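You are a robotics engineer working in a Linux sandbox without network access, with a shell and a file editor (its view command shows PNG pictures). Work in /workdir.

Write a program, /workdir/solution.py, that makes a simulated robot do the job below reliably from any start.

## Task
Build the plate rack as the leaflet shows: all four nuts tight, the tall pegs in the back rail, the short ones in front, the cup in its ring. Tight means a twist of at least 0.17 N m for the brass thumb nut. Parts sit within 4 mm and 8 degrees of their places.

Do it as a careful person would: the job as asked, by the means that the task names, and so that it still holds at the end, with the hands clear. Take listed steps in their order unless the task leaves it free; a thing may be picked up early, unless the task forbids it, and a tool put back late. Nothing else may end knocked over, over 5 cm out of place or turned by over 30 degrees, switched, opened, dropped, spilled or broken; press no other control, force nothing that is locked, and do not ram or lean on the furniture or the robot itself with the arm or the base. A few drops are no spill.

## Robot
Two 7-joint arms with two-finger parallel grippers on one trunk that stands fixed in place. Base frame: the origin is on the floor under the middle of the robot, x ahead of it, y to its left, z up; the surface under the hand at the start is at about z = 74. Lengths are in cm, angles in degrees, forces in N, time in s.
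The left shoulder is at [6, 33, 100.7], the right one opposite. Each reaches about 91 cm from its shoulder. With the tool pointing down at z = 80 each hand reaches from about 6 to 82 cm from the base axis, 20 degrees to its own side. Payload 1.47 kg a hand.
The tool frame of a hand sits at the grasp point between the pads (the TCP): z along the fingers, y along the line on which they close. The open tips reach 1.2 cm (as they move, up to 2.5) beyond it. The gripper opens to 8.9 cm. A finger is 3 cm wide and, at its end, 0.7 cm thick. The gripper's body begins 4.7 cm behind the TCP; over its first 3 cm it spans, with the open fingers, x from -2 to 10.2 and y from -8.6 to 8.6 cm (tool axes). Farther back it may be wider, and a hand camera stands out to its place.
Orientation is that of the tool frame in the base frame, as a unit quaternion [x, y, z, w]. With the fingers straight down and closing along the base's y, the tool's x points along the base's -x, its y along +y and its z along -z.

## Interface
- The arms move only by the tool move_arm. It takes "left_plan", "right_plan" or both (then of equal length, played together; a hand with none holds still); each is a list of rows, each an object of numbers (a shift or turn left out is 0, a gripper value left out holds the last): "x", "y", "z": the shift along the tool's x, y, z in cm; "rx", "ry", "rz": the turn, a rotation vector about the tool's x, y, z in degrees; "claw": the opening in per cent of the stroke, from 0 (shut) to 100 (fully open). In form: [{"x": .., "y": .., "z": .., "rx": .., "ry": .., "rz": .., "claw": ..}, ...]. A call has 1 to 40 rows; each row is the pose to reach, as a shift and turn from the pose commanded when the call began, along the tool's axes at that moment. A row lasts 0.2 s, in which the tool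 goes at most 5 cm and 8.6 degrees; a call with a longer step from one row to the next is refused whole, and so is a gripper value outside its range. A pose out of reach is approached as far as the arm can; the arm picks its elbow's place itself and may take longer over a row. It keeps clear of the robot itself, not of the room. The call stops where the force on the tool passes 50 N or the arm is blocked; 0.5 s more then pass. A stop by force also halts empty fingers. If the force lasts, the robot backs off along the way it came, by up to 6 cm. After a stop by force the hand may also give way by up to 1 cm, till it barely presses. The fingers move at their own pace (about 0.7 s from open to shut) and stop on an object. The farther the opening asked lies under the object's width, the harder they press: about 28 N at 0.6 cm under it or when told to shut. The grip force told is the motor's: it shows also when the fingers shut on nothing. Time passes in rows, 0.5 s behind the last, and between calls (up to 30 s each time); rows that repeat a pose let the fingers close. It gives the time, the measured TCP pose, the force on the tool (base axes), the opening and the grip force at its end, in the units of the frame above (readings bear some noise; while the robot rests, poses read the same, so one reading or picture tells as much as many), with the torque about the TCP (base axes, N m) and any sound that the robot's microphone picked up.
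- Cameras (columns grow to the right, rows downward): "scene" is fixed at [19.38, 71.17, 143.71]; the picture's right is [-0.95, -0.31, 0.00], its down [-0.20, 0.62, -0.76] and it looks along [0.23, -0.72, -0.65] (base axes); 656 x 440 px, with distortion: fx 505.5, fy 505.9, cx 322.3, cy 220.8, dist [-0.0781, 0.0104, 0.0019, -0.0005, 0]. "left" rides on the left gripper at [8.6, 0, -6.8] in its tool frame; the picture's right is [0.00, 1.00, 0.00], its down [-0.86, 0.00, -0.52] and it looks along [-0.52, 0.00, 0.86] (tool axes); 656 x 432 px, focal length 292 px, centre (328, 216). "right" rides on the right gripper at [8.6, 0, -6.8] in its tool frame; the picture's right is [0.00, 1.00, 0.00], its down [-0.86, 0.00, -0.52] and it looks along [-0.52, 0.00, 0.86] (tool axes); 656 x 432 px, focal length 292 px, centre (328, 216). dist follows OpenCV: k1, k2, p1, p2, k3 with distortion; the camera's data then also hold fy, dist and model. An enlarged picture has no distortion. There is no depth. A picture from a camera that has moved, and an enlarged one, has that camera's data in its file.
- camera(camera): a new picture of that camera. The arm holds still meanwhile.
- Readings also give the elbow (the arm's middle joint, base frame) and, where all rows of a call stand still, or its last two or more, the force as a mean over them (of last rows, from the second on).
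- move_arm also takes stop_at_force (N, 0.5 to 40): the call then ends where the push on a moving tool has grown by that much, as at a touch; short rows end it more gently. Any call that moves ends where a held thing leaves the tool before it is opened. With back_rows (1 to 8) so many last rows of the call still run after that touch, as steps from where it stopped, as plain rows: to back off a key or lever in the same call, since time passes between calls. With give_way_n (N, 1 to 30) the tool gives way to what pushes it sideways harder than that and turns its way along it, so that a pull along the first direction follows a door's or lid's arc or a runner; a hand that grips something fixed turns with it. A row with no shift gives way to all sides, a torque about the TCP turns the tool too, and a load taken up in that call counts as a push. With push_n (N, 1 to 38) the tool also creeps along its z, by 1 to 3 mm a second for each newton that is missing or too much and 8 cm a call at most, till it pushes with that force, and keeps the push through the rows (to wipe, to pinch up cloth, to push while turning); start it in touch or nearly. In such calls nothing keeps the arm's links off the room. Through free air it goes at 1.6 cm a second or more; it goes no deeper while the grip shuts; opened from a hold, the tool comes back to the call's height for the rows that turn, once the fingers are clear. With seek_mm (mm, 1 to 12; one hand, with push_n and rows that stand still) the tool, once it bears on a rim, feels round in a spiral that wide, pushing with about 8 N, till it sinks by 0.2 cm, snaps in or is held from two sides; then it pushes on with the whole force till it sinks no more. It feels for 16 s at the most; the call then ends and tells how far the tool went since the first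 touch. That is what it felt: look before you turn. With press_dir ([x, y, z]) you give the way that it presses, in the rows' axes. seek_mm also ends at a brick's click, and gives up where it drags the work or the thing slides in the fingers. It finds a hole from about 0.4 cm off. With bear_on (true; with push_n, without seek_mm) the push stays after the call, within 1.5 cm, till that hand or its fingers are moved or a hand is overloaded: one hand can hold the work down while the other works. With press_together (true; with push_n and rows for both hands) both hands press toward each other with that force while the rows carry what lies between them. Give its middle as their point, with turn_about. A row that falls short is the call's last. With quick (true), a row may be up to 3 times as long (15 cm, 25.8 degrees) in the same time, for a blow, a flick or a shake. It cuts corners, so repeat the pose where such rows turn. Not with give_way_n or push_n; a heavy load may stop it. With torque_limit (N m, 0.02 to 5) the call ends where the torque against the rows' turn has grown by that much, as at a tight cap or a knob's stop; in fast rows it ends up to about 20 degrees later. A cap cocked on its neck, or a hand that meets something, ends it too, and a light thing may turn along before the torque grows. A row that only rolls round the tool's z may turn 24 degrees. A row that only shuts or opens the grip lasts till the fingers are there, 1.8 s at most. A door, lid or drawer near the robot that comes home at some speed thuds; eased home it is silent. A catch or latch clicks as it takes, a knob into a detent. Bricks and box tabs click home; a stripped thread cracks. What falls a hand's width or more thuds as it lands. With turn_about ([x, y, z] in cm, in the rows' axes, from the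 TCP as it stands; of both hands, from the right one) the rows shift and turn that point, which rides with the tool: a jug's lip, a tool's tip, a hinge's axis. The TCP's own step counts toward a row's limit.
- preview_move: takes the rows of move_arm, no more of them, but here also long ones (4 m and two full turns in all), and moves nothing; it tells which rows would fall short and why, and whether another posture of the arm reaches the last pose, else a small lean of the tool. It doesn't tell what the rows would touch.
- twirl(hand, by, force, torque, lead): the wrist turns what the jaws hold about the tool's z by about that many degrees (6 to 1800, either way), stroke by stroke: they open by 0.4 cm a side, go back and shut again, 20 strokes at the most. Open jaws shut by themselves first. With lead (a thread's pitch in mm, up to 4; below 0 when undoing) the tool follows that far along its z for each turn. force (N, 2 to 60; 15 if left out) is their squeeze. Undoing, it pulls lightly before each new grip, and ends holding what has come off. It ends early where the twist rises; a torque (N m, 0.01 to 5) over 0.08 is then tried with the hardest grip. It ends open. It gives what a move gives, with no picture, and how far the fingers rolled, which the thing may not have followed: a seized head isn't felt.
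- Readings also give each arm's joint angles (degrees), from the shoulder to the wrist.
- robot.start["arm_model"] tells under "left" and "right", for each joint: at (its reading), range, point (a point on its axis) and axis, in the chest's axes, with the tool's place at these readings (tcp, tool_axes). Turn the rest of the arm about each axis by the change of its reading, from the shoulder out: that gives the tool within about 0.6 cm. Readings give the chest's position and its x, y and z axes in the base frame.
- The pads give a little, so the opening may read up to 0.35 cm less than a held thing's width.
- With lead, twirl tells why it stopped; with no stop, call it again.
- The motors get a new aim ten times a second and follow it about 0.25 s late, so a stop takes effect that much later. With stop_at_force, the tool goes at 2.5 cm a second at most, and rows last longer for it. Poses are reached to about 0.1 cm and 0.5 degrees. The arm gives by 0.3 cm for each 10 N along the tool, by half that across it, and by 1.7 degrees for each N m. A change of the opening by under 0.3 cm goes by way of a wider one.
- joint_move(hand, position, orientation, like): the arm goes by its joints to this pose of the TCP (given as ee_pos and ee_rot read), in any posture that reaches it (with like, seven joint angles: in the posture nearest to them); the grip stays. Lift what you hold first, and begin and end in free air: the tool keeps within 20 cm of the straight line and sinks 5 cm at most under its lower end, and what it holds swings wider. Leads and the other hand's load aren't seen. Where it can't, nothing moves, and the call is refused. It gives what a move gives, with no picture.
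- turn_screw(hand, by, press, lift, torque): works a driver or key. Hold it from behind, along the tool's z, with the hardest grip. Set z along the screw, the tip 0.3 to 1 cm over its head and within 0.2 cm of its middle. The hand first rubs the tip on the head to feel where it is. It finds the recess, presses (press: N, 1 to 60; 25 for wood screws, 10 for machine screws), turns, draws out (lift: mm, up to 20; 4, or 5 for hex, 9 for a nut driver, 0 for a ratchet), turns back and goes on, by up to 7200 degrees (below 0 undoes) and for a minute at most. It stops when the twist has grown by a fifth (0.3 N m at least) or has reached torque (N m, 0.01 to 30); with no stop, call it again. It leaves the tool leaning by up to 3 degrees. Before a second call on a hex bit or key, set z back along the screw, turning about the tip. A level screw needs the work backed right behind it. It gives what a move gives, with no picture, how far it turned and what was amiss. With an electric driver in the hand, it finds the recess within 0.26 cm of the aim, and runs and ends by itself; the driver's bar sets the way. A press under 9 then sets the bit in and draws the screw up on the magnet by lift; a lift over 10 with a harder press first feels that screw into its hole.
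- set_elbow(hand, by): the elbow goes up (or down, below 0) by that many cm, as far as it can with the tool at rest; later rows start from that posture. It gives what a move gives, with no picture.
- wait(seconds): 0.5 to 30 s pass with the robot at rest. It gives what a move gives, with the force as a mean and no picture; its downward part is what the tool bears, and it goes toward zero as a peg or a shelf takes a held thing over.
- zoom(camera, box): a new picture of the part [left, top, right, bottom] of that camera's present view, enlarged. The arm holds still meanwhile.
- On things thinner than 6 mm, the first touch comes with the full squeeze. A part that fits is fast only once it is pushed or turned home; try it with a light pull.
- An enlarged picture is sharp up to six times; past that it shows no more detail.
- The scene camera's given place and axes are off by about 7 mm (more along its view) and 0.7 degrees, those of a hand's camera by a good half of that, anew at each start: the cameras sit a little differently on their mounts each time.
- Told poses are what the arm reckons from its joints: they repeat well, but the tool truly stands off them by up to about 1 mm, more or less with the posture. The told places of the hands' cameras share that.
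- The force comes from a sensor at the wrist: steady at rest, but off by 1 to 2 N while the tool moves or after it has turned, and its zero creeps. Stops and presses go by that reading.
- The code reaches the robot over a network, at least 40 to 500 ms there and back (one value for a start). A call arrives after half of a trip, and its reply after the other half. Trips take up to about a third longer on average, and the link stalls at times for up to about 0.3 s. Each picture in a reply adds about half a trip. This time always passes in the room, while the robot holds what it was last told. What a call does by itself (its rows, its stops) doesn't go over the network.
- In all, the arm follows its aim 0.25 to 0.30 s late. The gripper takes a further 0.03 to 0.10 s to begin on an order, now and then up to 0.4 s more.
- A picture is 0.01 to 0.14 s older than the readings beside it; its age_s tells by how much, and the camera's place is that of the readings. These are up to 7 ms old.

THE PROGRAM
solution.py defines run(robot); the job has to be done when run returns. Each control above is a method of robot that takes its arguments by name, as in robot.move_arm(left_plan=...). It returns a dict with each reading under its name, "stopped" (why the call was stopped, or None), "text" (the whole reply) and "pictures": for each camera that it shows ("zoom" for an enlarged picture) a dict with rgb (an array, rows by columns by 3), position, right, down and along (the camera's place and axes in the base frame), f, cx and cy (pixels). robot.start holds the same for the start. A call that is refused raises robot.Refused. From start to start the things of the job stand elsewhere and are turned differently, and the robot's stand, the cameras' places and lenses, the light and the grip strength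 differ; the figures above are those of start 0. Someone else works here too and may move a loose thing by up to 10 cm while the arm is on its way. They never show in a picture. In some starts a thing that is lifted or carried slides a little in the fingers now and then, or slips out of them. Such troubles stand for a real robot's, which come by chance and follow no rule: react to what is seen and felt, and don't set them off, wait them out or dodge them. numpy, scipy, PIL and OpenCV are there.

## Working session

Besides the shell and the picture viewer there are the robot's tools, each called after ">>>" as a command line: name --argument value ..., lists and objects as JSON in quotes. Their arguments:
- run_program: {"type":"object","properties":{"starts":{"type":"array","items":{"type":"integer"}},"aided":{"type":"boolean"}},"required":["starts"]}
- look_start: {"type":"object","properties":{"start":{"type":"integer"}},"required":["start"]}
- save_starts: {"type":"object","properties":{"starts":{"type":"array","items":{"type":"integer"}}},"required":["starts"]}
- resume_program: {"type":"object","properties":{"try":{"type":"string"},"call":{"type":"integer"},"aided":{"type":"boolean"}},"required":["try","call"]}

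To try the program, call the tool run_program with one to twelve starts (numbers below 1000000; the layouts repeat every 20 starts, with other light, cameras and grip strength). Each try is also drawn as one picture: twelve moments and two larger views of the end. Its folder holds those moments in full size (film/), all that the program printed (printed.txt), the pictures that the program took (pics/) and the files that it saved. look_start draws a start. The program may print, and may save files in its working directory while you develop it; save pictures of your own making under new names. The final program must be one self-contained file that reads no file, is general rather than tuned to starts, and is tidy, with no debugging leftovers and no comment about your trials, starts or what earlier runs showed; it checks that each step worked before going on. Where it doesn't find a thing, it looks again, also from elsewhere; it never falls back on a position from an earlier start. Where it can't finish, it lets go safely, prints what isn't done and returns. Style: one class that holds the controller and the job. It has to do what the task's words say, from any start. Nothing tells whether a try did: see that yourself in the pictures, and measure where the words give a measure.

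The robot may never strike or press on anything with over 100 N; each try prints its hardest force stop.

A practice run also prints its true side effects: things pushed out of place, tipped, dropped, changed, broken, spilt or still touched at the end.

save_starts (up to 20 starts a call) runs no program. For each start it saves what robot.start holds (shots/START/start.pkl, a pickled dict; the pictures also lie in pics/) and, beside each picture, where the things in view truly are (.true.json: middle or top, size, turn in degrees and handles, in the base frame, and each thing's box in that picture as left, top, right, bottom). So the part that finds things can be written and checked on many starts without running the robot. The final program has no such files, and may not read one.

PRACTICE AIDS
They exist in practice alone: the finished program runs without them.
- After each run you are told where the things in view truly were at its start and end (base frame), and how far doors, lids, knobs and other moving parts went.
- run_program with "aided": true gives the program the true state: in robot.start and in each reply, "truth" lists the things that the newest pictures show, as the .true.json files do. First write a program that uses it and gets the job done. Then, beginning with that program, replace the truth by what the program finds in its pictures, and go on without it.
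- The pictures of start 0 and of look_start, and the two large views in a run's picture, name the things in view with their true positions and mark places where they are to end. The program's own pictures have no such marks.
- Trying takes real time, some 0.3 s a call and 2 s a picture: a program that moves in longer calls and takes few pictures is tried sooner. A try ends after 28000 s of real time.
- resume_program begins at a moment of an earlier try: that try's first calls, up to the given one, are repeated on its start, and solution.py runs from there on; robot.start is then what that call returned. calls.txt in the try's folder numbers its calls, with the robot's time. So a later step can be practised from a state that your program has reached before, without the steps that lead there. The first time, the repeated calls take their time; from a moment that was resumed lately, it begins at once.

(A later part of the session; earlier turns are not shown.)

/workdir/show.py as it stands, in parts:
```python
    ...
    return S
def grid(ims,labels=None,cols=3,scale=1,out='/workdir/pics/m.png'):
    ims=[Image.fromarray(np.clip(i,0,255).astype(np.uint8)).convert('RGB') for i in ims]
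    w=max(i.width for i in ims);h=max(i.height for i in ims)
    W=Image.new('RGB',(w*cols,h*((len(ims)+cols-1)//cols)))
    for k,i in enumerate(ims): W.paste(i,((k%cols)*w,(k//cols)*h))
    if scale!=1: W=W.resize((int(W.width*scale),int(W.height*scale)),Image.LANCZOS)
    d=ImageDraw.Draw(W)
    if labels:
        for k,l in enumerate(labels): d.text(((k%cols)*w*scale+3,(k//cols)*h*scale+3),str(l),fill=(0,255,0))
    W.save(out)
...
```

>>> run_program --starts '[147,148,149,150,151,152,153,154,155,156,157,158]'

```text
start 147: the program ran to its end; ended at 1219 s after 641 calls; force stops 0; side effects: none; picture: runs/023_start147/film.png
truly, at the start (base frame, cm): blue drip board middle [47.9, 7.4, 76.8], turned -89.0 degrees; notched bearer middle [60.1, 37.0, 75.0], turned 113.0 degrees; peg rail middle [27.8, 9.4, 75.0], turned -88.0 degrees; notched bearer middle [43.3, 35.1, 75.0], turned -18.0 degrees; peg rail middle [35.0, 10.9, 75.0], turned -88.0 degrees; short peg middle [50.5, -18.1, 77.9], turned -96.0 degrees; short peg middle [46.9, -17.7, 77.9], turned -96.0 degrees; short peg middle [43.4, -17.3, 77.9], turned -96.0 degrees; short peg middle [39.8, -16.9, 77.9], turned -96.0 degrees; short peg middle [36.2, -16.5, 77.9], turned -96.0 degrees; tall peg middle [49.9, -23.6, 80.1], turned -96.0 degrees; tall peg middle [46.3, -23.2, 80.1], turned -96.0 degrees; tall peg middle [42.7, -22.8, 80.1], turned -96.0 degrees; tall peg middle [39.2, -22.4, 80.1], turned -96.0 degrees; tall peg middle [35.6, -22.0, 80.1], turned -96.0 degrees; cutlery cup middle [29.6, 31.5, 78.5], turned 63.0 degrees
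truly, at the end (base frame, cm): blue drip board middle [47.7, 7.4, 76.8], turned -89.0 degrees; notched bearer middle [47.3, 22.6, 76.2], turned 91.0 degrees; peg rail middle [51.8, 11.6, 77.4], turned -89.0 degrees; notched bearer middle [47.9, 0.2, 76.2], turned -89.0 degrees; peg rail middle [43.4, 11.3, 77.4], turned -89.0 degrees; short peg middle [43.5, 4.5, 80.3], turned 2.0 degrees; short peg middle [43.4, 7.9, 80.3], turned 2.0 degrees; short peg middle [43.4, 11.2, 80.3], turned 5.0 degrees; short peg middle [43.3, 14.6, 80.3], turned 2.0 degrees; short peg middle [43.2, 18.0, 80.3], turned 3.0 degrees; tall peg middle [52.0, 4.7, 82.5], turned 2.0 degrees; tall peg middle [51.9, 8.2, 82.5], turned 2.0 degrees; tall peg middle [51.8, 11.5, 82.5], turned -178.0 degrees; tall peg middle [51.7, 15.0, 82.5], turned -179.0 degrees; tall peg middle [51.6, 18.4, 82.5], turned -178.0 degrees; cutlery cup middle [48.0, -6.2, 79.7], turned 79.0 degrees
The rack is built.

start 148: the program ran to its end; ended at 1490 s after 694 calls; force stops 0; side effects: none; picture: runs/023_start148/film.png
truly, at the start (base frame, cm): blue drip board middle [57.4, 20.5, 76.8], turned -87.0 degrees; notched bearer middle [56.9, 42.8, 75.0], turned -81.0 degrees; peg rail middle [35.7, 21.6, 75.0], turned -88.0 degrees; notched bearer middle [55.7, 50.3, 75.0], turned 93.0 degrees; peg rail middle [43.7, 16.7, 75.0], turned -85.0 degrees; short peg middle [59.1, -6.6, 77.9], turned -67.0 degrees; short peg middle [55.8, -8.1, 77.9], turned -67.0 degrees; short peg middle [52.5, -9.5, 77.9], turned -67.0 degrees; short peg middle [49.2, -10.9, 77.9], turned -67.0 degrees; short peg middle [45.9, -12.3, 77.9], turned -67.0 degrees; tall peg middle [61.3, -11.8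, 80.1], turned -67.0 degrees; tall peg middle [58.0, -13.2, 80.1], turned -67.0 degrees; tall peg middle [54.7, -14.6, 80.1], turned -67.0 degrees; tall peg middle [51.4, -16.1, 80.1], turned -67.0 degrees; tall peg middle [48.1, -17.5, 80.1], turned -67.0 degrees; cutlery cup middle [44.6, 43.5, 78.5], turned -97.0 degrees
truly, at the end (base frame, cm): blue drip board middle [57.0, 20.3, 76.8], turned -88.0 degrees; notched bearer middle [57.3, 13.1, 76.2], turned -88.0 degrees; peg rail middle [61.1, 24.4, 77.4], turned -88.0 degrees; notched bearer middle [56.5, 35.5, 76.2], turned 92.0 degrees; peg rail middle [52.7, 24.2, 77.4], turned -88.0 degrees; short peg middle [53.0, 17.4, 80.3], turned -88.0 degrees; short peg middle [52.8, 20.8, 80.3], turned -163.0 degrees; short peg middle [52.7, 24.1, 80.3], turned -178.0 degrees; short peg middle [52.6, 27.6, 80.3], turned -19.0 degrees; short peg middle [52.5, 31.0, 80.3], turned 2.0 degrees; tall peg middle [61.4, 17.6, 82.5], turned -118.0 degrees; tall peg middle [61.2, 21.0, 82.5], turned -163.0 degrees; tall peg middle [61.1, 24.4, 82.5], turned -163.0 degrees; tall peg middle [61.0, 27.8, 82.5], turned -163.0 degrees; tall peg middle [60.9, 31.2, 82.5], turned 2.0 degrees; cutlery cup middle [57.5, 6.7, 79.7], turned 171.0 degrees
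Trying again: the rail and its place were not both to be seen.
The rack is built.

start 149: the program ran to its end; ended at 1268 s after 628 calls; force stops 0; side effects: none; picture: runs/023_start149/film.png
truly, at the start (base frame, cm): blue drip board middle [54.9, 16.3, 76.8], turned -91.0 degrees; notched bearer middle [55.2, 38.6, 75.0], turned -85.0 degrees; peg rail middle [38.8, 15.0, 75.0], turned -89.0 degrees; notched bearer middle [42.7, 46.1, 75.0], turned -115.0 degrees; peg rail middle [43.4, 11.4, 75.0], turned -90.0 degrees; short peg middle [67.5, -17.6, 77.9], turned -119.0 degrees; short peg middle [64.4, -15.9, 77.9], turned -119.0 degrees; short peg middle [61.2, -14.1, 77.9], turned -119.0 degrees; short peg middle [58.1, -12.4, 77.9], turned -119.0 degrees; short peg middle [55.0, -10.6, 77.9], turned -119.0 degrees; tall peg middle [64.8, -22.5, 80.1], turned -119.0 degrees; tall peg middle [61.7, -20.8, 80.1], turned -119.0 degrees; tall peg middle [58.5, -19.0, 80.1], turned -119.0 degrees; tall peg middle [55.4, -17.3, 80.1], turned -119.0 degrees; tall peg middle [52.2, -15.5, 80.1], turned -119.0 degrees; cutlery cup middle [38.2, 35.9, 78.5], turned -120.0 degrees
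truly, at the end (base frame, cm): blue drip board middle [54.8, 16.3, 76.8], turned -92.0 degrees; notched bearer middle [55.2, 31.5, 76.2], turned -92.0 degrees; peg rail middle [59.1, 20.2, 77.4], turned -91.0 degrees; notched bearer middle [54.6, 9.1, 76.2], turned -91.0 degrees; peg rail middle [50.7, 20.5, 77.4], turned -92.0 degrees; short peg middle [50.5, 13.7, 80.3], turned -77.0 degrees; short peg middle [50.6, 17.1, 80.3], turned -1.0 degrees; short peg middle [50.7, 20.4, 80.3], turned 179.0 degrees; short peg middle [50.8, 23.8, 80.3], turned 179.0 degrees; short peg middle [50.9, 27.3, 80.3], turned 179.0 degrees; tall peg middle [58.9, 13.4, 82.5], turned -2.0 degrees; tall peg middle [59.0, 16.8, 82.5], turned 178.0 degrees; tall peg middle [59.1, 20.2, 82.5], turned 179.0 degrees; tall peg middle [59.2, 23.6, 82.5], turned 179.0 degrees; tall peg middle [59.3, 27.0, 82.5], turned 178.0 degrees; cutlery cup middle [54.5, 2.8, 79.7], turned 148.0 degrees
Trying again: the fingers did not get hold of the nut.
The rack is built.

start 150: the program ran to its end; ended at 1196 s after 632 calls; force stops 0; side effects: none; picture: runs/023_start150/film.png
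truly, at the start (base frame, cm): blue drip board middle [57.3, 2.0, 76.8], turned -91.0 degrees; notched bearer middle [56.1, 26.6, 75.0], turned -98.0 degrees; peg rail middle [34.6, -1.3, 75.0], turned -91.0 degrees; notched bearer middle [62.8, 34.5, 75.0], turned -92.0 degrees; peg rail middle [43.4, 6.3, 75.0], turned -76.0 degrees; short peg middle [66.9, -26.8, 77.9], turned -105.0 degrees; short peg middle [63.4, -25.9, 77.9], turned -105.0 degrees; short peg middle [59.9, -25.0, 77.9], turned -105.0 degrees; short peg middle [56.4, -24.1, 77.9], turned -105.0 degrees; short peg middle [52.9, -23.2, 77.9], turned -105.0 degrees; tall peg middle [65.5, -32.2, 80.1], turned -105.0 degrees; tall peg middle [62.0, -31.3, 80.1], turned -105.0 degrees; tall peg middle [58.5, -30.4, 80.1], turned -105.0 degrees; tall peg middle [55.0, -29.5, 80.1], turned -105.0 degrees; tall peg middle [51.5, -28.6, 80.1], turned -105.0 degrees; cutlery cup middle [41.0, 28.7, 78.5], turned 18.0 degrees
truly, at the end (base frame, cm): blue drip board middle [57.3, 2.0, 76.8], turned -91.0 degrees; notched bearer middle [57.1, -5.2, 76.2], turned -91.0 degrees; peg rail middle [53.2, 6.1, 77.4], turned -91.0 degrees; notched bearer middle [57.5, 17.1, 76.2], turned -91.0 degrees; peg rail middle [61.5, 5.8, 77.4], turned -91.0 degrees; short peg middle [53.0, -0.7, 80.3], turned 28.0 degrees; short peg middle [53.1, 2.7, 80.3], turned -1.0 degrees; short peg middle [53.2, 6.1, 80.3], turned -1.0 degrees; short peg middle [53.2, 9.5, 80.3], turned -1.0 degrees; short peg middle [53.3, 12.9, 80.3], turned -1.0 degrees; tall peg middle [61.4, -1.0, 82.5], turned -1.0 degrees; tall peg middle [61.5, 2.4, 82.5], turned 2.0 degrees; tall peg middle [61.5, 5.8, 82.5], turned -1.0 degrees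; tall peg middle [61.6, 9.2, 82.5], turned -1.0 degrees; tall peg middle [61.6, 12.6, 82.5], turned -44.0 degrees; cutlery cup middle [57.0, -11.6, 79.7], turned 44.0 degrees
The rack is built.

start 151: the program ran to its end; ended at 1233 s after 629 calls; force stops 0; side effects: none; picture: runs/023_start151/film.png
truly, at the start (base frame, cm): blue drip board middle [55.4, 11.5, 76.8], turned -88.0 degrees; notched bearer middle [53.1, 37.8, 75.0], turned -43.0 degrees; peg rail middle [35.3, 18.5, 75.0], turned -89.0 degrees; notched bearer middle [52.3, 47.5, 75.0], turned -96.0 degrees; peg rail middle [42.8, 16.8, 75.0], turned -85.0 degrees; short peg middle [60.6, -18.7, 77.9], turned -124.0 degrees; short peg middle [57.6, -16.7, 77.9], turned -124.0 degrees; short peg middle [54.6, -14.7, 77.9], turned -124.0 degrees; short peg middle [51.6, -12.7, 77.9], turned -124.0 degrees; short peg middle [48.6, -10.7, 77.9], turned -124.0 degrees; tall peg middle [57.5, -23.4, 80.1], turned -124.0 degrees; tall peg middle [54.5, -21.4, 80.1], turned -124.0 degrees; tall peg middle [51.5, -19.4, 80.1], turned -124.0 degrees; tall peg middle [48.5, -17.4, 80.1], turned -124.0 degrees; tall peg middle [45.5, -15.4, 80.1], turned -124.0 degrees; cutlery cup middle [38.2, 40.1, 78.5], turned 32.0 degrees
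truly, at the end (base frame, cm): blue drip board middle [55.0, 11.5, 76.8], turned -88.0 degrees; notched bearer middle [55.3, 4.4, 76.2], turned -88.0 degrees; peg rail middle [59.1, 15.6, 77.4], turned -88.0 degrees; notched bearer middle [54.5, 26.7, 76.2], turned -88.0 degrees; peg rail middle [50.7, 15.3, 77.4], turned -88.0 degrees; short peg middle [50.9, 8.5, 80.3], turned 1.0 degrees; short peg middle [50.8, 11.9, 80.3], turned -177.0 degrees; short peg middle [50.6, 15.3, 80.3], turned -177.0 degrees; short peg middle [50.5, 18.7, 80.3], turned -177.0 degrees; short peg middle [50.4, 22.1, 80.3], turned -178.0 degrees; tall peg middle [59.3, 8.8, 82.5], turned -165.0 degrees; tall peg middle [59.2, 12.3, 82.5], turned -178.0 degrees; tall peg middle [59.1, 15.6, 82.5], turned -178.0 degrees; tall peg middle [58.9, 19.0, 82.5], turned -178.0 degrees; tall peg middle [58.8, 22.5, 82.5], turned -169.0 degrees; cutlery cup middle [55.6, -2.0, 79.7], turned -56.0 degrees
Trying again: the fingers did not get hold of the nut.
The rack is built.

start 152: the program ran to its end; ended at 1258 s after 667 calls; force stops 0; side effects: none; picture: runs/023_start152/film.png
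truly, at the start (base frame, cm): blue drip board middle [60.1, 10.0, 76.8], turned -88.0 degrees; notched bearer middle [74.4, 41.0, 75.0], turned 85.0 degrees; peg rail middle [40.5, 7.4, 75.0], turned -95.0 degrees; notched bearer middle [59.8, 34.5, 75.0], turned 79.0 degrees; peg rail middle [48.4, 8.4, 75.0], turned -91.0 degrees; short peg middle [68.5, -21.1, 77.9], turned -112.0 degrees; short peg middle [65.2, -19.7, 77.9], turned -112.0 degrees; short peg middle [61.9, -18.3, 77.9], turned -112.0 degrees; short peg middle [58.6, -17.0, 77.9], turned -112.0 degrees; short peg middle [55.2, -15.6, 77.9], turned -112.0 degrees; tall peg middle [66.4, -26.3, 80.1], turned -112.0 degrees; tall peg middle [63.1, -24.9, 80.1], turned -112.0 degrees; tall peg middle [59.8, -23.5, 80.1], turned -112.0 degrees; tall peg middle [56.4, -22.2, 80.1], turned -112.0 degrees; tall peg middle [53.1, -20.8, 80.1], turned -112.0 degrees; cutlery cup middle [45.4, 32.4, 78.5], turned 142.0 degrees
truly, at the end (base frame, cm): blue drip board middle [60.1, 10.0, 76.8], turned -88.0 degrees; notched bearer middle [59.4, 25.1, 76.2], turned 92.0 degrees; peg rail middle [64.1, 14.1, 77.4], turned -88.0 degrees; notched bearer middle [60.3, 2.8, 76.2], turned 92.0 degrees; peg rail middle [55.7, 13.7, 77.4], turned -88.0 degrees; short peg middle [56.0, 6.9, 80.3], turned -42.0 degrees; short peg middle [55.8, 10.3, 80.3], turned 2.0 degrees; short peg middle [55.7, 13.7, 80.3], turned 15.0 degrees; short peg middle [55.6, 17.1, 80.3], turned -177.0 degrees; short peg middle [55.4, 20.5, 80.3], turned -178.0 degrees; tall peg middle [64.3, 7.3, 82.5], turned 2.0 degrees; tall peg middle [64.2, 10.7, 82.5], turned 2.0 degrees; tall peg middle [64.1, 14.1, 82.5], turned -163.0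 degrees; tall peg middle [63.9, 17.5, 82.5], turned -178.0 degrees; tall peg middle [63.8, 20.9, 82.5], turned 173.0 degrees; cutlery cup middle [60.6, -3.5, 79.7], turned 69.0 degrees
Trying again: the bearer slipped out of the fingers.
The rack is built.

start 153: the program ran to its end; ended at 1209 s after 648 calls; force stops 0; side effects: none; picture: runs/023_start153/film.png
truly, at the start (base frame, cm): blue drip board middle [55.5, 13.2, 76.8], turned -87.0 degrees; notched bearer middle [57.1, 36.1, 75.0], turned 90.0 degrees; peg rail middle [37.3, 16.7, 75.0], turned -94.0 degrees; notched bearer middle [66.9, 47.9, 75.0], turned -83.0 degrees; peg rail middle [42.9, 19.8, 75.0], turned -94.0 degrees; short peg middle [67.7, -15.9, 77.9], turned -109.0 degrees; short peg middle [64.3, -14.8, 77.9], turned -109.0 degrees; short peg middle [60.9, -13.6, 77.9], turned -109.0 degrees; short peg middle [57.5, -12.4, 77.9], turned -109.0 degrees; short peg middle [54.1, -11.2, 77.9], turned -109.0 degrees; tall peg middle [65.9, -21.2, 80.1], turned -109.0 degrees; tall peg middle [62.5, -20.1, 80.1], turned -109.0 degrees; tall peg middle [59.1, -18.9, 80.1], turned -109.0 degrees; tall peg middle [55.7, -17.7, 80.1], turned -109.0 degrees; tall peg middle [52.3, -16.5, 80.1], turned -109.0 degrees; cutlery cup middle [41.4, 41.0, 78.5], turned 16.0 degrees
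truly, at the end (base frame, cm): blue drip board middle [55.3, 13.2, 76.8], turned -86.0 degrees; notched bearer middle [55.7, 6.1, 76.2], turned 93.0 degrees; peg rail middle [59.2, 17.5, 77.4], turned -87.0 degrees; notched bearer middle [54.4, 28.4, 76.2], turned -86.0 degrees; peg rail middle [50.8, 16.9, 77.4], turned -87.0 degrees; short peg middle [51.2, 10.1, 80.3], turned -117.0 degrees; short peg middle [51.0, 13.5, 80.3], turned 4.0 degrees; short peg middle [50.8, 16.9, 80.3], turned -176.0 degrees; short peg middle [50.6, 20.3, 80.3], turned -161.0 degrees; short peg middle [50.4, 23.7, 80.3], turned -176.0 degrees; tall peg middle [59.6, 10.7, 82.5], turned 4.0 degrees; tall peg middle [59.4, 14.1, 82.5], turned -176.0 degrees; tall peg middle [59.2, 17.6, 82.5], turned -176.0 degrees; tall peg middle [59.0, 20.9, 82.5], turned -176.0 degrees; tall peg middle [58.8, 24.3, 82.5], turned -176.0 degrees; cutlery cup middle [56.2, -0.3, 79.7], turned -71.0 degrees
Trying again: the bearer was not where it had been seen.
The rack is built.

start 154: the program ran to its end; ended at 1152 s after 628 calls; force stops 0; side effects: none; picture: runs/023_start154/film.png
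truly, at the start (base frame, cm): blue drip board middle [46.3, 24.9, 76.8], turned -89.0 degrees; notched bearer middle [52.8, 52.3, 75.0], turned 77.0 degrees; peg rail middle [26.5, 24.2, 75.0], turned -97.0 degrees; notched bearer middle [35.3, 55.9, 75.0], turned 69.0 degrees; peg rail middle [33.7, 21.4, 75.0], turned -87.0 degrees; short peg middle [54.8, -0.6, 77.9], turned -64.0 degrees; short peg middle [51.5, -2.1, 77.9], turned -64.0 degrees; short peg middle [48.3, -3.7, 77.9], turned -64.0 degrees; short peg middle [45.1, -5.3, 77.9], turned -64.0 degrees; short peg middle [41.8, -6.8, 77.9], turned -64.0 degrees; tall peg middle [57.2, -5.6, 80.1], turned -64.0 degrees; tall peg middle [54.0, -7.2, 80.1], turned -64.0 degrees; tall peg middle [50.7, -8.7, 80.1], turned -64.0 degrees; tall peg middle [47.5, -10.3, 80.1], turned -64.0 degrees; tall peg middle [44.2, -11.9, 80.1], turned -64.0 degrees; cutlery cup middle [28.5, 47.5, 78.5], turned -89.0 degrees
truly, at the end (base frame, cm): blue drip board middle [46.2, 24.8, 76.8], turned -89.0 degrees; notched bearer middle [46.0, 40.0, 76.2], turned 91.0 degrees; peg rail middle [50.3, 28.9, 77.4], turned -89.0 degrees; notched bearer middle [46.2, 17.6, 76.2], turned 91.0 degrees; peg rail middle [41.9, 28.8, 77.4], turned -89.0 degrees; short peg middle [42.0, 22.0, 80.3], turned -44.0 degrees; short peg middle [41.9, 25.4, 80.3], turned -164.0 degrees; short peg middle [41.9, 28.8, 80.3], turned 1.0 degrees; short peg middle [41.9, 32.2, 80.3], turned 11.0 degrees; short peg middle [41.8, 35.6, 80.3], turned 0.0 degrees; tall peg middle [50.4, 22.1, 82.5], turned -104.0 degrees; tall peg middle [50.3, 25.5, 82.5], turned -179.0 degrees; tall peg middle [50.3, 28.9, 82.5], turned 1.0 degrees; tall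 peg middle [50.3, 32.3, 82.5], turned 12.0 degrees; tall peg middle [50.2, 35.7, 82.5], turned 1.0 degrees; cutlery cup middle [46.4, 11.3, 79.7], turned -117.0 degrees
Trying again: the fingers did not get hold of the bearer.
The rack is built.

start 155: the program ran to its end; ended at 1251 s after 645 calls; force stops 0; side effects: none; picture: runs/023_start155/film.png
truly, at the start (base frame, cm): blue drip board middle [57.8, 17.1, 76.8], turned -90.0 degrees; notched bearer middle [56.6, 41.7, 75.0], turned -98.0 degrees; peg rail middle [37.3, 18.7, 75.0], turned -88.0 degrees; notched bearer middle [57.0, 50.9, 75.0], turned 98.0 degrees; peg rail middle [46.4, 14.2, 75.0], turned -93.0 degrees; short peg middle [74.2, -9.9, 77.9], turned -100.0 degrees; short peg middle [70.6, -9.2, 77.9], turned -100.0 degrees; short peg middle [67.1, -8.6, 77.9], turned -100.0 degrees; short peg middle [63.5, -8.0, 77.9], turned -100.0 degrees; short peg middle [60.0, -7.3, 77.9], turned -100.0 degrees; tall peg middle [73.2, -15.4, 80.1], turned -100.0 degrees; tall peg middle [69.6, -14.7, 80.1], turned -100.0 degrees; tall peg middle [66.1, -14.1, 80.1], turned -100.0 degrees; tall peg middle [62.5, -13.5, 80.1], turned -100.0 degrees; tall peg middle [59.0, -12.8, 80.1], turned -100.0 degrees; cutlery cup middle [42.8, 39.0, 78.5], turned -140.0 degrees
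truly, at the end (base frame, cm): blue drip board middle [57.7, 17.0, 76.8], turned -90.0 degrees; notched bearer middle [57.7, 9.8, 76.2], turned -90.0 degrees; peg rail middle [61.9, 21.0, 77.4], turned -90.0 degrees; notched bearer middle [57.8, 32.2, 76.2], turned 89.0 degrees; peg rail middle [53.5, 21.1, 77.4], turned -90.0 degrees; short peg middle [53.5, 14.4, 80.3], turned -15.0 degrees; short peg middle [53.5, 17.8, 80.3], turned -75.0 degrees; short peg middle [53.5, 21.1, 80.3], turned -180.0 degrees; short peg middle [53.6, 24.5, 80.3], turned -165.0 degrees; short peg middle [53.6, 27.9, 80.3], turned 180.0 degrees; tall peg middle [61.9, 14.2, 82.5], turned -150.0 degrees; tall peg middle [61.9, 17.6, 82.5], turned 174.0 degrees; tall peg middle [62.0, 21.0, 82.5], turned -177.0 degrees; tall peg middle [62.0, 24.4, 82.5], turned 180.0 degrees; tall peg middle [62.0, 27.8, 82.5], turned 180.0 degrees; cutlery cup middle [57.7, 3.5, 79.7], turned 130.0 degrees
The rack is built.

start 156: the program ran to its end; ended at 1407 s after 666 calls; force stops 0; side effects: none; picture: runs/023_start156/film.png
truly, at the start (base frame, cm): blue drip board middle [61.7, 16.9, 76.8], turned -92.0 degrees; notched bearer middle [62.2, 42.4, 75.0], turned -114.0 degrees; peg rail middle [39.7, 17.3, 75.0], turned -91.0 degrees; notched bearer middle [68.6, 49.8, 75.0], turned -88.0 degrees; peg rail middle [47.3, 21.3, 75.0], turned -78.0 degrees; short peg middle [66.9, -4.9, 77.9], turned -87.0 degrees; short peg middle [63.3, -5.0, 77.9], turned -87.0 degrees; short peg middle [59.7, -5.2, 77.9], turned -87.0 degrees; short peg middle [56.1, -5.3, 77.9], turned -87.0 degrees; short peg middle [52.5, -5.5, 77.9], turned -87.0 degrees; tall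 peg middle [67.2, -10.5, 80.1], turned -87.0 degrees; tall peg middle [63.6, -10.6, 80.1], turned -87.0 degrees; tall peg middle [60.0, -10.8, 80.1], turned -87.0 degrees; tall peg middle [56.4, -10.9, 80.1], turned -87.0 degrees; tall peg middle [52.8, -11.1, 80.1], turned -87.0 degrees; cutlery cup middle [45.9, 42.9, 78.5], turned -4.0 degrees
truly, at the end (base frame, cm): blue drip board middle [61.4, 16.9, 76.8], turned -92.0 degrees; notched bearer middle [61.2, 9.7, 76.2], turned -91.0 degrees; peg rail middle [65.8, 20.7, 77.4], turned -92.0 degrees; notched bearer middle [61.9, 32.0, 76.2], turned -92.0 degrees; peg rail middle [57.4, 21.0, 77.4], turned -92.0 degrees; short peg middle [57.2, 14.2, 80.3], turned -152.0 degrees; short peg middle [57.3, 17.6, 80.3], turned -168.0 degrees; short peg middle [57.3, 21.0, 80.3], turned -172.0 degrees; short peg middle [57.5, 24.4, 80.3], turned -171.0 degrees; short peg middle [57.6, 27.8, 80.3], turned -2.0 degrees; tall peg middle [65.5, 13.9, 82.5], turned -137.0 degrees; tall peg middle [65.6, 17.3, 82.5], turned 178.0 degrees; tall peg middle [65.7, 20.7, 82.5], turned 179.0 degrees; tall peg middle [65.9, 24.1, 82.5], turned 178.0 degrees; tall peg middle [66.0, 27.5, 82.5], turned 178.0 degrees; cutlery cup middle [61.0, 3.3, 79.7], turned -96.0 degrees
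Trying again: the fingers did not get hold of the rail.
Trying again: the rail stuck on its studs.
The rack is built.

start 157: the program ran to its end; ended at 1113 s after 614 calls; force stops 0; side effects: none; picture: runs/023_start157/film.png
truly, at the start (base frame, cm): blue drip board middle [47.4, 21.8, 76.8], turned -92.0 degrees; notched bearer middle [48.7, 43.2, 75.0], turned -95.0 degrees; peg rail middle [28.9, 19.9, 75.0], turned -92.0 degrees; notched bearer middle [47.5, 53.9, 75.0], turned -92.0 degrees; peg rail middle [33.3, 18.1, 75.0], turned -90.0 degrees; short peg middle [53.3, -10.8, 77.9], turned -107.0 degrees; short peg middle [49.8, -9.7, 77.9], turned -107.0 degrees; short peg middle [46.4, -8.6, 77.9], turned -107.0 degrees; short peg middle [43.0, -7.5, 77.9], turned -107.0 degrees; short peg middle [39.5, -6.4, 77.9], turned -107.0 degrees; tall peg middle [51.6, -16.1, 80.1], turned -107.0 degrees; tall peg middle [48.1, -15.0, 80.1], turned -107.0 degrees; tall peg middle [44.7, -13.9, 80.1], turned -107.0 degrees; tall peg middle [41.3, -12.9, 80.1], turned -107.0 degrees; tall peg middle [37.8, -11.8, 80.1], turned -107.0 degrees; cutlery cup middle [33.0, 51.5, 78.5], turned -108.0 degrees
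truly, at the end (base frame, cm): blue drip board middle [47.1, 21.7, 76.8], turned -92.0 degrees; notched bearer middle [46.8, 14.5, 76.2], turned -92.0 degrees; peg rail middle [51.4, 25.5, 77.4], turned -93.0 degrees; notched bearer middle [47.8, 37.0, 76.2], turned -93.0 degrees; peg rail middle [43.1, 25.9, 77.4], turned -93.0 degrees; short peg middle [42.7, 19.1, 80.3], turned -131.0 degrees; short peg middle [42.9, 22.5, 80.3], turned -175.0 degrees; short peg middle [43.0, 25.9, 80.3], turned 177.0 degrees; short peg middle [43.2, 29.3, 80.3], turned 179.0 degrees; short peg middle [43.4, 32.7, 80.3], turned 153.0 degrees; tall peg middle [51.1, 18.7, 82.5], turned -152.0 degrees; tall peg middle [51.3, 22.1, 82.5], turned 177.0 degrees; tall peg middle [51.4, 25.5, 82.5], turned 177.0 degrees; tall peg middle [51.6, 28.9, 82.5], turned 177.0 degrees; tall peg middle [51.7, 32.3, 82.5], turned 178.0 degrees; cutlery cup middle [46.5, 8.2, 79.7], turned 160.0 degrees
The rack is built.

start 158: the program ran to its end; ended at 1115 s after 635 calls; force stops 0; side effects: none; picture: runs/023_start158/film.png
truly, at the start (base frame, cm): blue drip board middle [61.9, 18.6, 76.8], turned -87.0 degrees; notched bearer middle [41.4, 46.0, 75.0], turned 178.0 degrees; peg rail middle [41.6, 18.9, 75.0], turned -83.0 degrees; notched bearer middle [64.1, 48.3, 75.0], turned 109.0 degrees; peg rail middle [49.9, 20.7, 75.0], turned -89.0 degrees; short peg middle [63.9, -7.3, 77.9], turned -73.0 degrees; short peg middle [60.5, -8.4, 77.9], turned -73.0 degrees; short peg middle [57.1, -9.5, 77.9], turned -73.0 degrees; short peg middle [53.6, -10.5, 77.9], turned -73.0 degrees; short peg middle [50.2, -11.6, 77.9], turned -73.0 degrees; tall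 peg middle [65.6, -12.6, 80.1], turned -73.0 degrees; tall peg middle [62.2, -13.7, 80.1], turned -73.0 degrees; tall peg middle [58.7, -14.8, 80.1], turned -73.0 degrees; tall peg middle [55.3, -15.9, 80.1], turned -73.0 degrees; tall peg middle [51.9, -16.9, 80.1], turned -73.0 degrees; cutlery cup middle [48.9, 47.3, 78.5], turned -97.0 degrees
truly, at the end (base frame, cm): blue drip board middle [61.6, 18.6, 76.8], turned -87.0 degrees; notched bearer middle [62.0, 11.5, 76.2], turned 93.0 degrees; peg rail middle [65.6, 22.9, 77.4], turned -87.0 degrees; notched bearer middle [60.8, 33.8, 76.2], turned 93.0 degrees; peg rail middle [57.2, 22.4, 77.4], turned -87.0 degrees; short peg middle [57.6, 15.6, 80.3], turned -117.0 degrees; short peg middle [57.3, 19.0, 80.3], turned -162.0 degrees; short peg middle [57.2, 22.4, 80.3], turned -162.0 degrees; short peg middle [57.0, 25.8, 80.3], turned -162.0 degrees; short peg middle [56.8, 29.2, 80.3], turned 3.0 degrees; tall peg middle [66.0, 16.1, 82.5], turned -117.0 degrees; tall peg middle [65.8, 19.5, 82.5], turned -162.0 degrees; tall peg middle [65.6, 22.9, 82.5], turned -177.0 degrees; tall peg middle [65.4, 26.3, 82.5], turned -162.0 degrees; tall peg middle [65.2, 29.7, 82.5], turned -162.0 degrees; cutlery cup middle [62.4, 5.1, 79.7], turned 177.0 degrees
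Trying again: the fingers did not get hold of the rail.
The rack is built.
```

```bash
cd /workdir && ls runs/023_start147 runs/023_start147/film && ls runs/023_start147/pics | tail -5 && ls runs/023_start147/pics | wc -l && python3 -c "
from PIL import Image
print(Image.open('runs/023_start147/film.png').size)
import glob
for f in sorted(glob.glob('runs/023_start147/film/*'))[-3:]: print(f,Image.open(f).size)
" && sed -n '100,135p' runs/023_start147/calls.txt | cut -c1-220
```

```text
runs/023_start147:
calls.txt
film
film.png
pics
printed.txt
solution.py

runs/023_start147/film:
00_0s.png
01_44s.png
02_92s.png
03_151s.png
04_217s.png
05_303s.png
06_422s.png
07_583s.png
08_758s.png
09_937s.png
10_1100s.png
11_1219s.png
695_zoom.png
696_zoom.json
696_zoom.png
697_zoom.json
697_zoom.png
296
(1280, 1000)
runs/023_start147/film/09_937s.png (640, 400)
runs/023_start147/film/10_1100s.png (640, 400)
runs/023_start147/film/11_1219s.png (640, 400)
100 198.0 s move_arm
101 198.1 s camera
102 203.5 s move_arm
103 203.6 s zoom
104 205.6 s move_arm
105 207.7 s move_arm
106 209.2 s move_arm
107 213.3 s move_arm
108 213.4 s zoom
109 213.6 s camera
110 216.0 s move_arm
111 217.1 s move_arm
112 219.8 s move_arm
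113 228.8 s move_arm
114 228.9 s zoom
115 230.3 s move_arm
116 232.0 s move_arm
117 234.3 s move_arm
118 235.6 s move_arm
119 236.6 s move_arm
120 238.9 s move_arm
121 240.0 s move_arm
122 242.9 s move_arm
123 244.0 s move_arm
124 246.3 s move_arm
125 247.4 s move_arm
126 250.2 s move_arm
127 251.3 s move_arm
128 253.6 s move_arm
129 254.7 s move_arm
130 257.6 s move_arm
131 258.7 s move_arm
132 261.0 s move_arm
133 262.3 s move_arm
134 265.2 s move_arm
135 266.3 s move_arm
```

View /workdir/runs/023_start148/film.png

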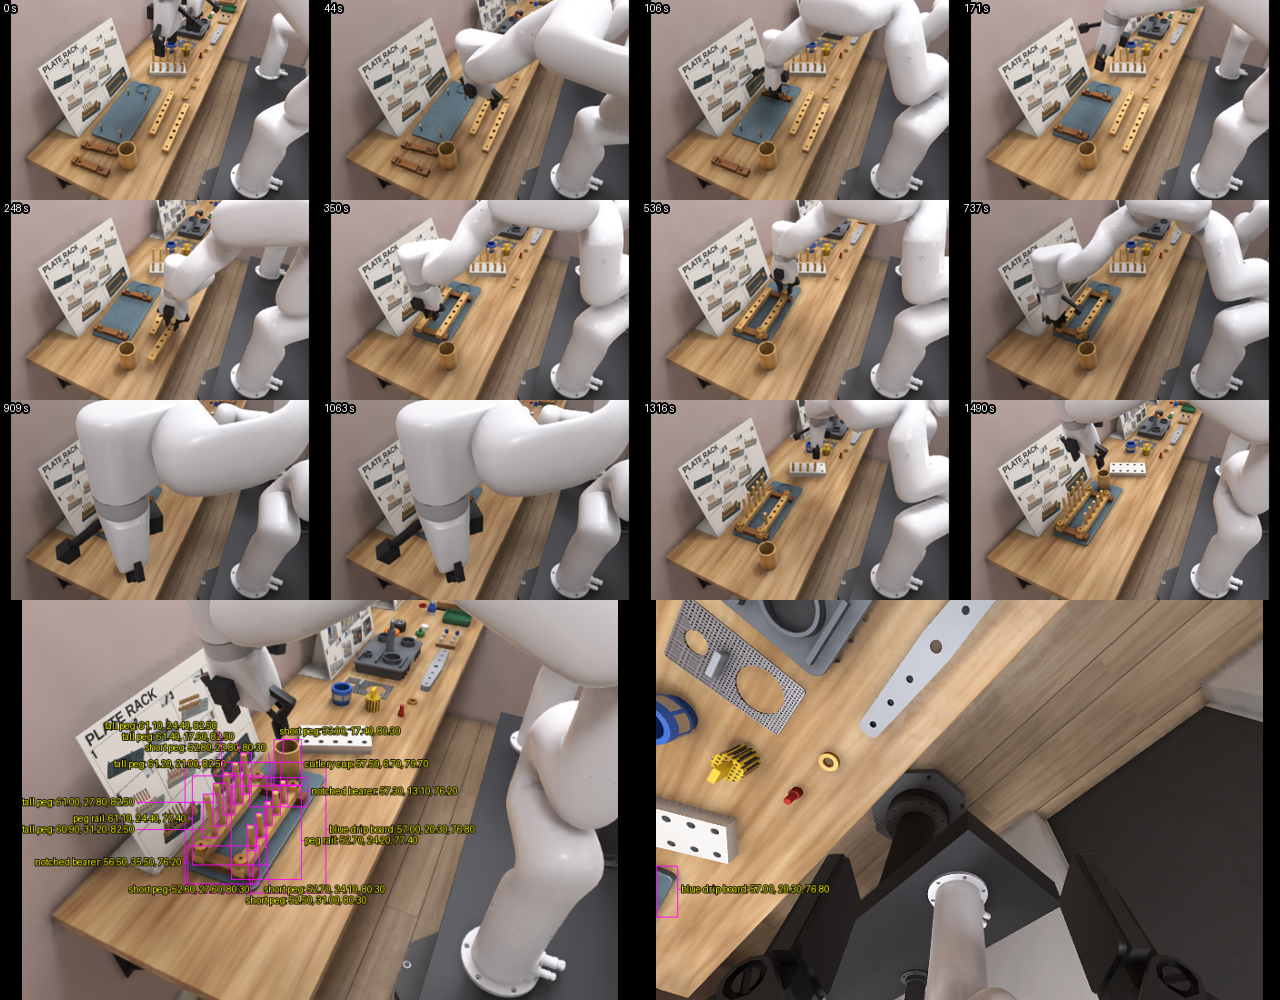

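```bash
cd /workdir && cat > ends.py <<'E'
import sys,glob,cv2,numpy as np
ims=[]
for d in sorted(glob.glob(f'runs/{sys.argv[1]}_*')):
    im=cv2.imread(sorted(glob.glob(d+'/film/*'))[-1])[20:380,60:540].copy()
    cv2.putText(im,d.split('start')[1],(4,22),0,.8,(0,255,0),2); ims.append(im)
while len(ims)%4: ims.append(0*ims[0])
cv2.imwrite('pics/ends.png',np.vstack([np.hstack(ims[i:i+4]) for i in range(0,len(ims),4)]))
E
python3 ends.py 023
```

```text
(no output)
```

View /workdir/pics/ends.png

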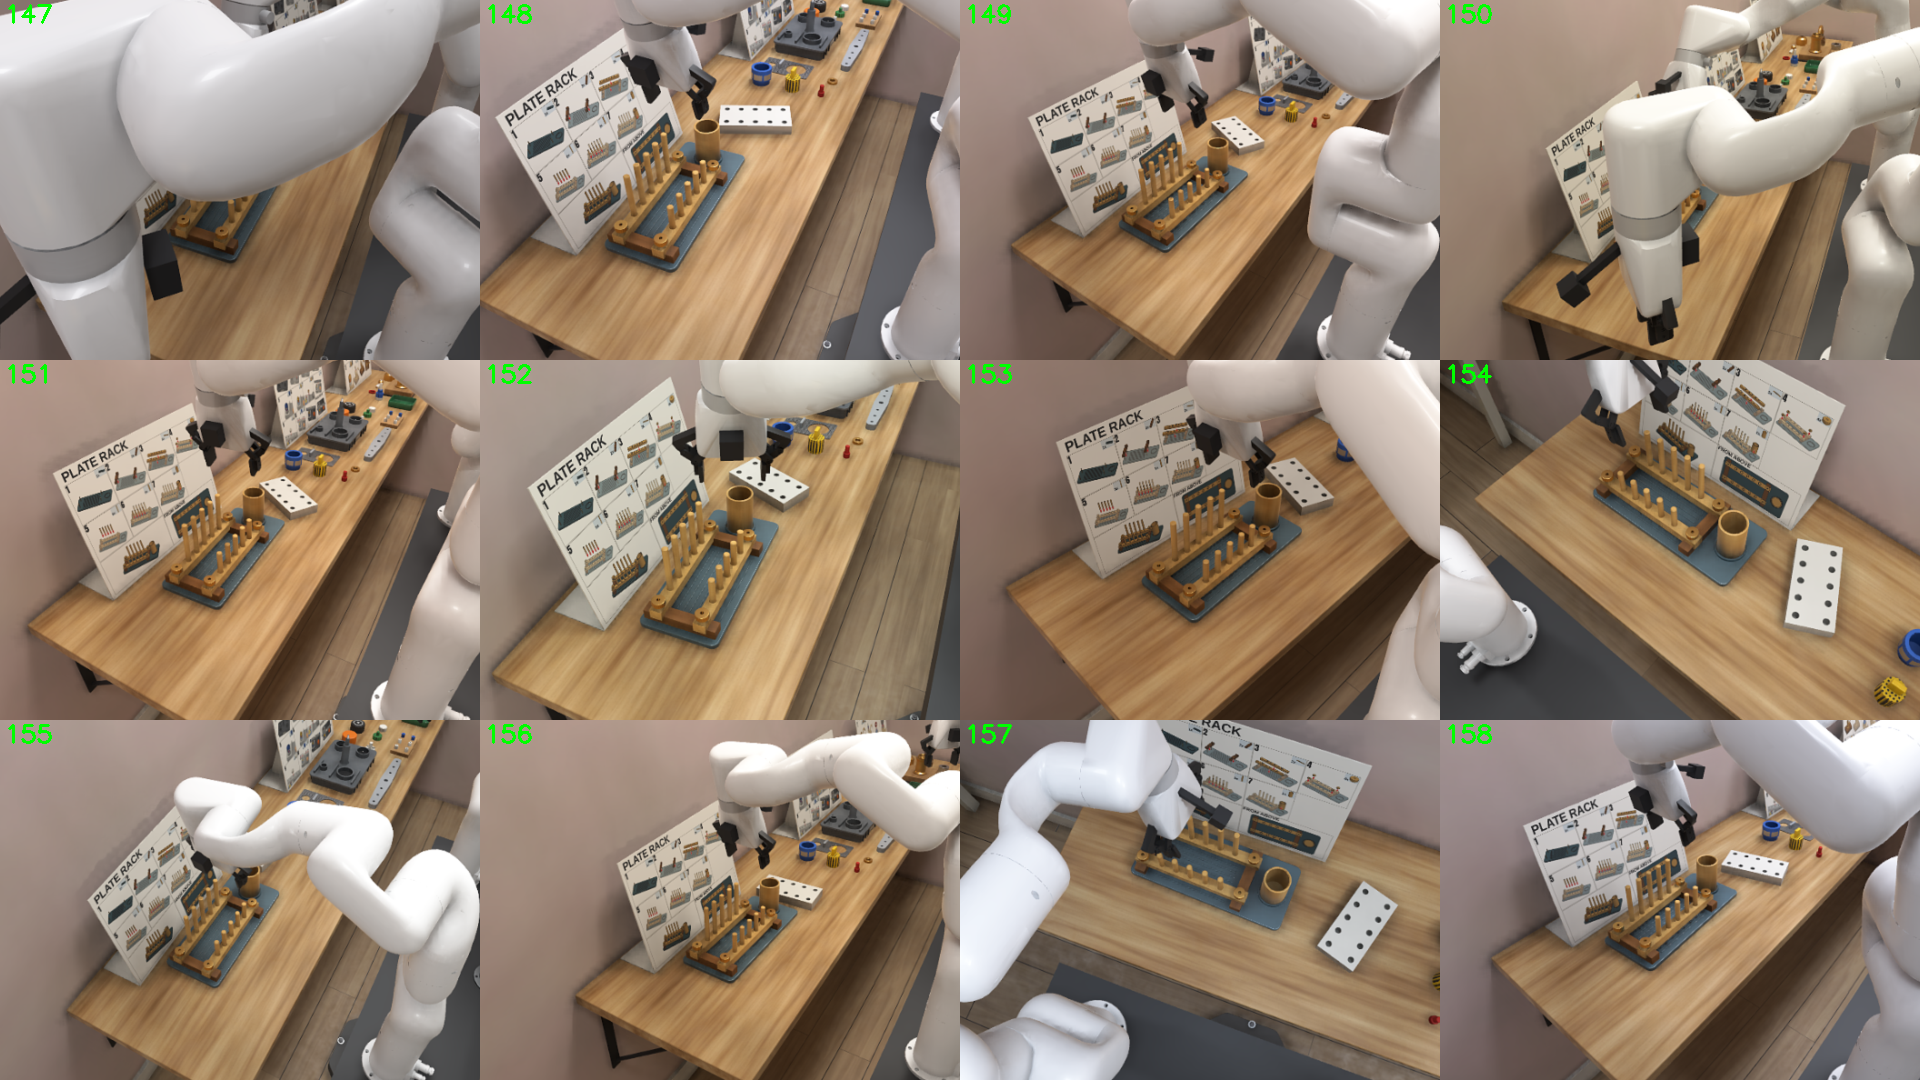

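```bash
cd /workdir && ls runs/023_start148/pics/*.png | sed 's/.*\///' | sed -n '22,60p' | tr '\n' ' '; cat > pm.py <<'E'
"""pm.py cols scale files..."""
import sys,cv2,numpy as np
c,k=int(sys.argv[1]),float(sys.argv[2]); ims=[]
for f in sys.argv[3:]:
    im=cv2.resize(cv2.imread(f),(int(656*k),int(432*k)),interpolation=cv2.INTER_AREA); cv2.putText(im,f.split('start')[1].replace('/pics/',' ')[:-4],(3,14),0,.5,(0,255,0),1); ims.append(im)
while len(ims)%c: ims.append(0*ims[0])
cv2.imwrite('pics/m.png',np.vstack([np.hstack(ims[i:i+c]) for i in range(0,len(ims),c)]))
E
python3 pm.py 4 .6 $(for s in 147 150; do ls runs/023_start$s/pics/*_{left,right}.png | sort | tail -1; done) $(ls runs/023_start148/pics/*.png | sed -n '27,40p')
```

```text
062_left.png 063_zoom.png 067_zoom.png 073_zoom.png 074_left.png 080_left.png 086_left.png 087_zoom.png 090_zoom.png 096_left.png 099_left.png 100_left.png 106_left.png 107_left.png 112_left.png 115_left.png 117_left.png 125_left.png 128_zoom.png 130_zoom.png 134_left.png 139_left.png 140_left.png 144_left.png 147_left.png 149_left.png 155_left.png 156_left.png 160_left.png 163_left.png 165_zoom.png 171_zoom.png 172_left.png 175_zoom.png 242_zoom.png 244_zoom.png 249_zoom.png 250_left.png 253_zoom.png 
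```

View /workdir/pics/m.png

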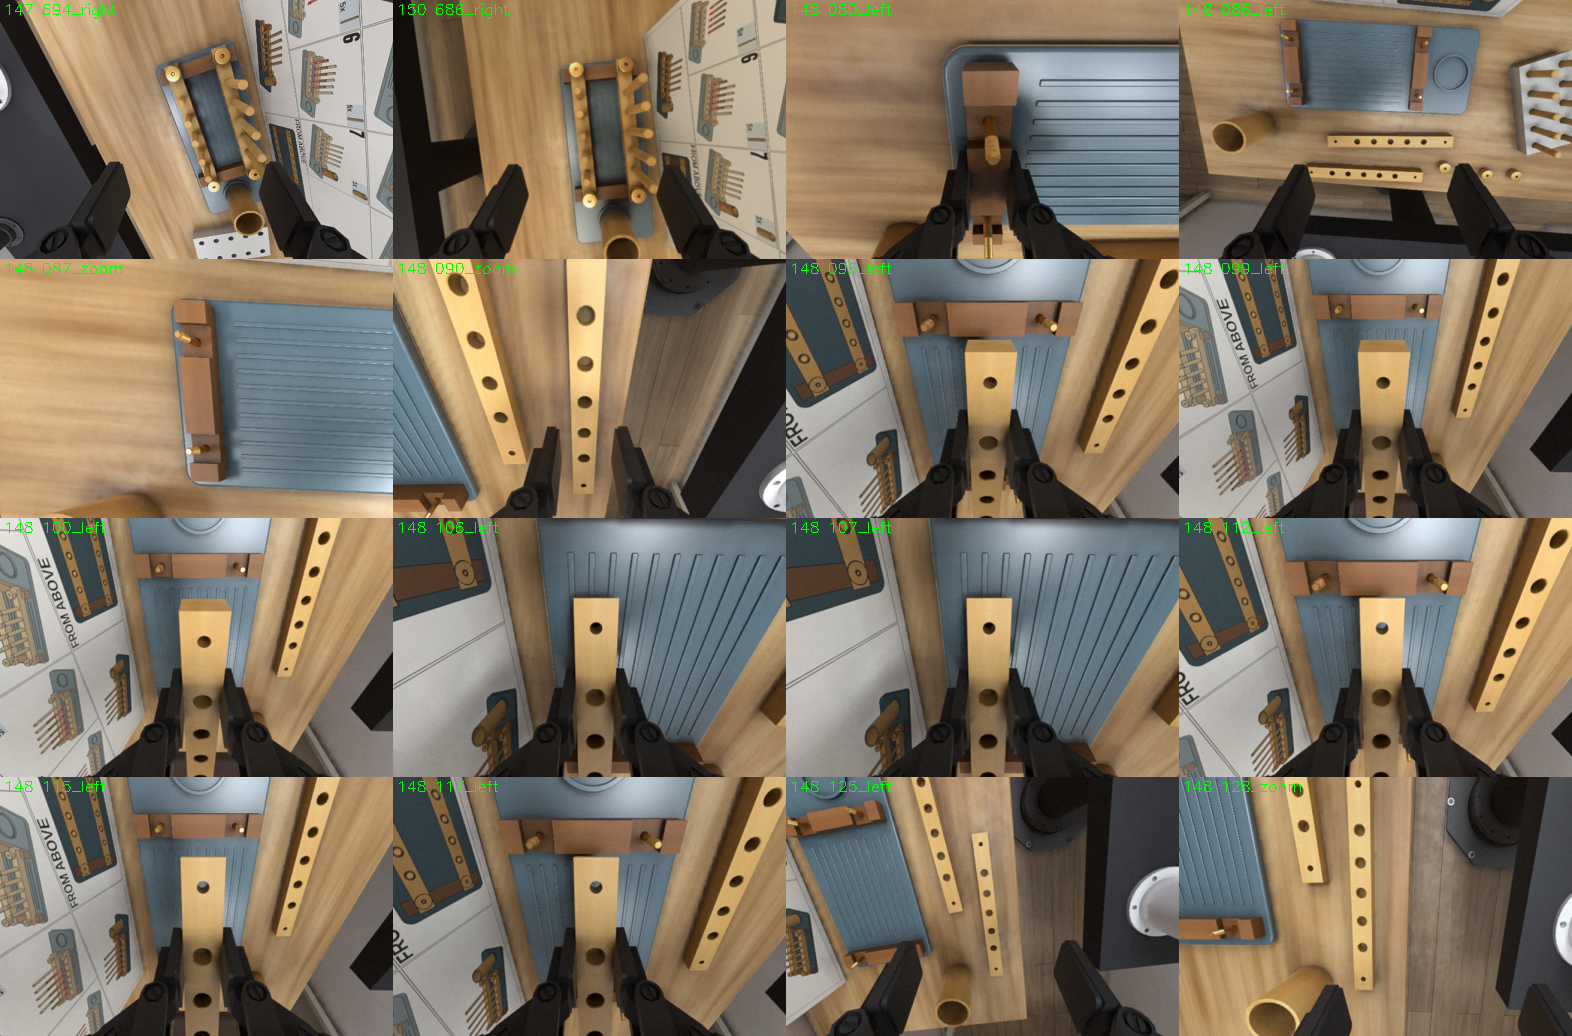

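```bash
cd /workdir && ls runs/023_start156/pics/*.png | sed 's/.*\///' | sed -n '28,56p' | tr '\n' ' '; python3 pm.py 4 .55 $(ls runs/023_start156/pics/*.png | sed -n '30,49p'); sed -n '84,135p' runs/023_start156/calls.txt | awk '{printf "%s:%s:%s ", $1,$2,substr($4,1,2)}'
```

```text
090_left.png 091_zoom.png 094_zoom.png 100_left.png 101_left.png 106_left.png 110_left.png 112_zoom.png 118_left.png 120_zoom.png 123_zoom.png 127_left.png 132_left.png 133_left.png 139_left.png 140_left.png 144_left.png 147_zoom.png 149_zoom.png 153_zoom.png 158_left.png 161_left.png 164_zoom.png 169_zoom.png 170_left.png 174_zoom.png 239_zoom.png 241_zoom.png 247_zoom.png 84:193.2:ca 85:194.7:mo 86:196.7:mo 87:197.0:ca 88:200.3:mo 89:200.6:zo 90:202.5:mo 91:204.7:mo 92:208.5:mo 93:210.2:mo 94:210.5:ca 95:217.0:mo 96:217.2:zo 97:220.2:mo 98:220.5:zo 99:229.6:mo 100:232.2:mo 101:232.4:ca 102:234.4:mo 103:236.8:mo 104:238.2:mo 105:242.0:mo 106:242.3:ca 107:242.8:ca 108:245.5:mo 109:250.8:mo 110:259.5:mo 111:259.7:ca 112:260.2:ca 113:262.5:mo 114:266.6:mo 115:268.1:mo 116:268.4:ca 117:274.0:mo 118:274.3:zo 119:277.2:mo 120:277.5:zo 121:286.5:mo 122:289.1:mo 123:289.4:zo 124:291.3:mo 125:293.7:mo 126:295.1:mo 127:297.5:mo 128:297.8:ca 129:299.5:mo 130:301.5:mo 131:301.8:ca 132:307.3:mo 133:307.5:zo 134:309.7:mo 135:311.9:mo 
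```

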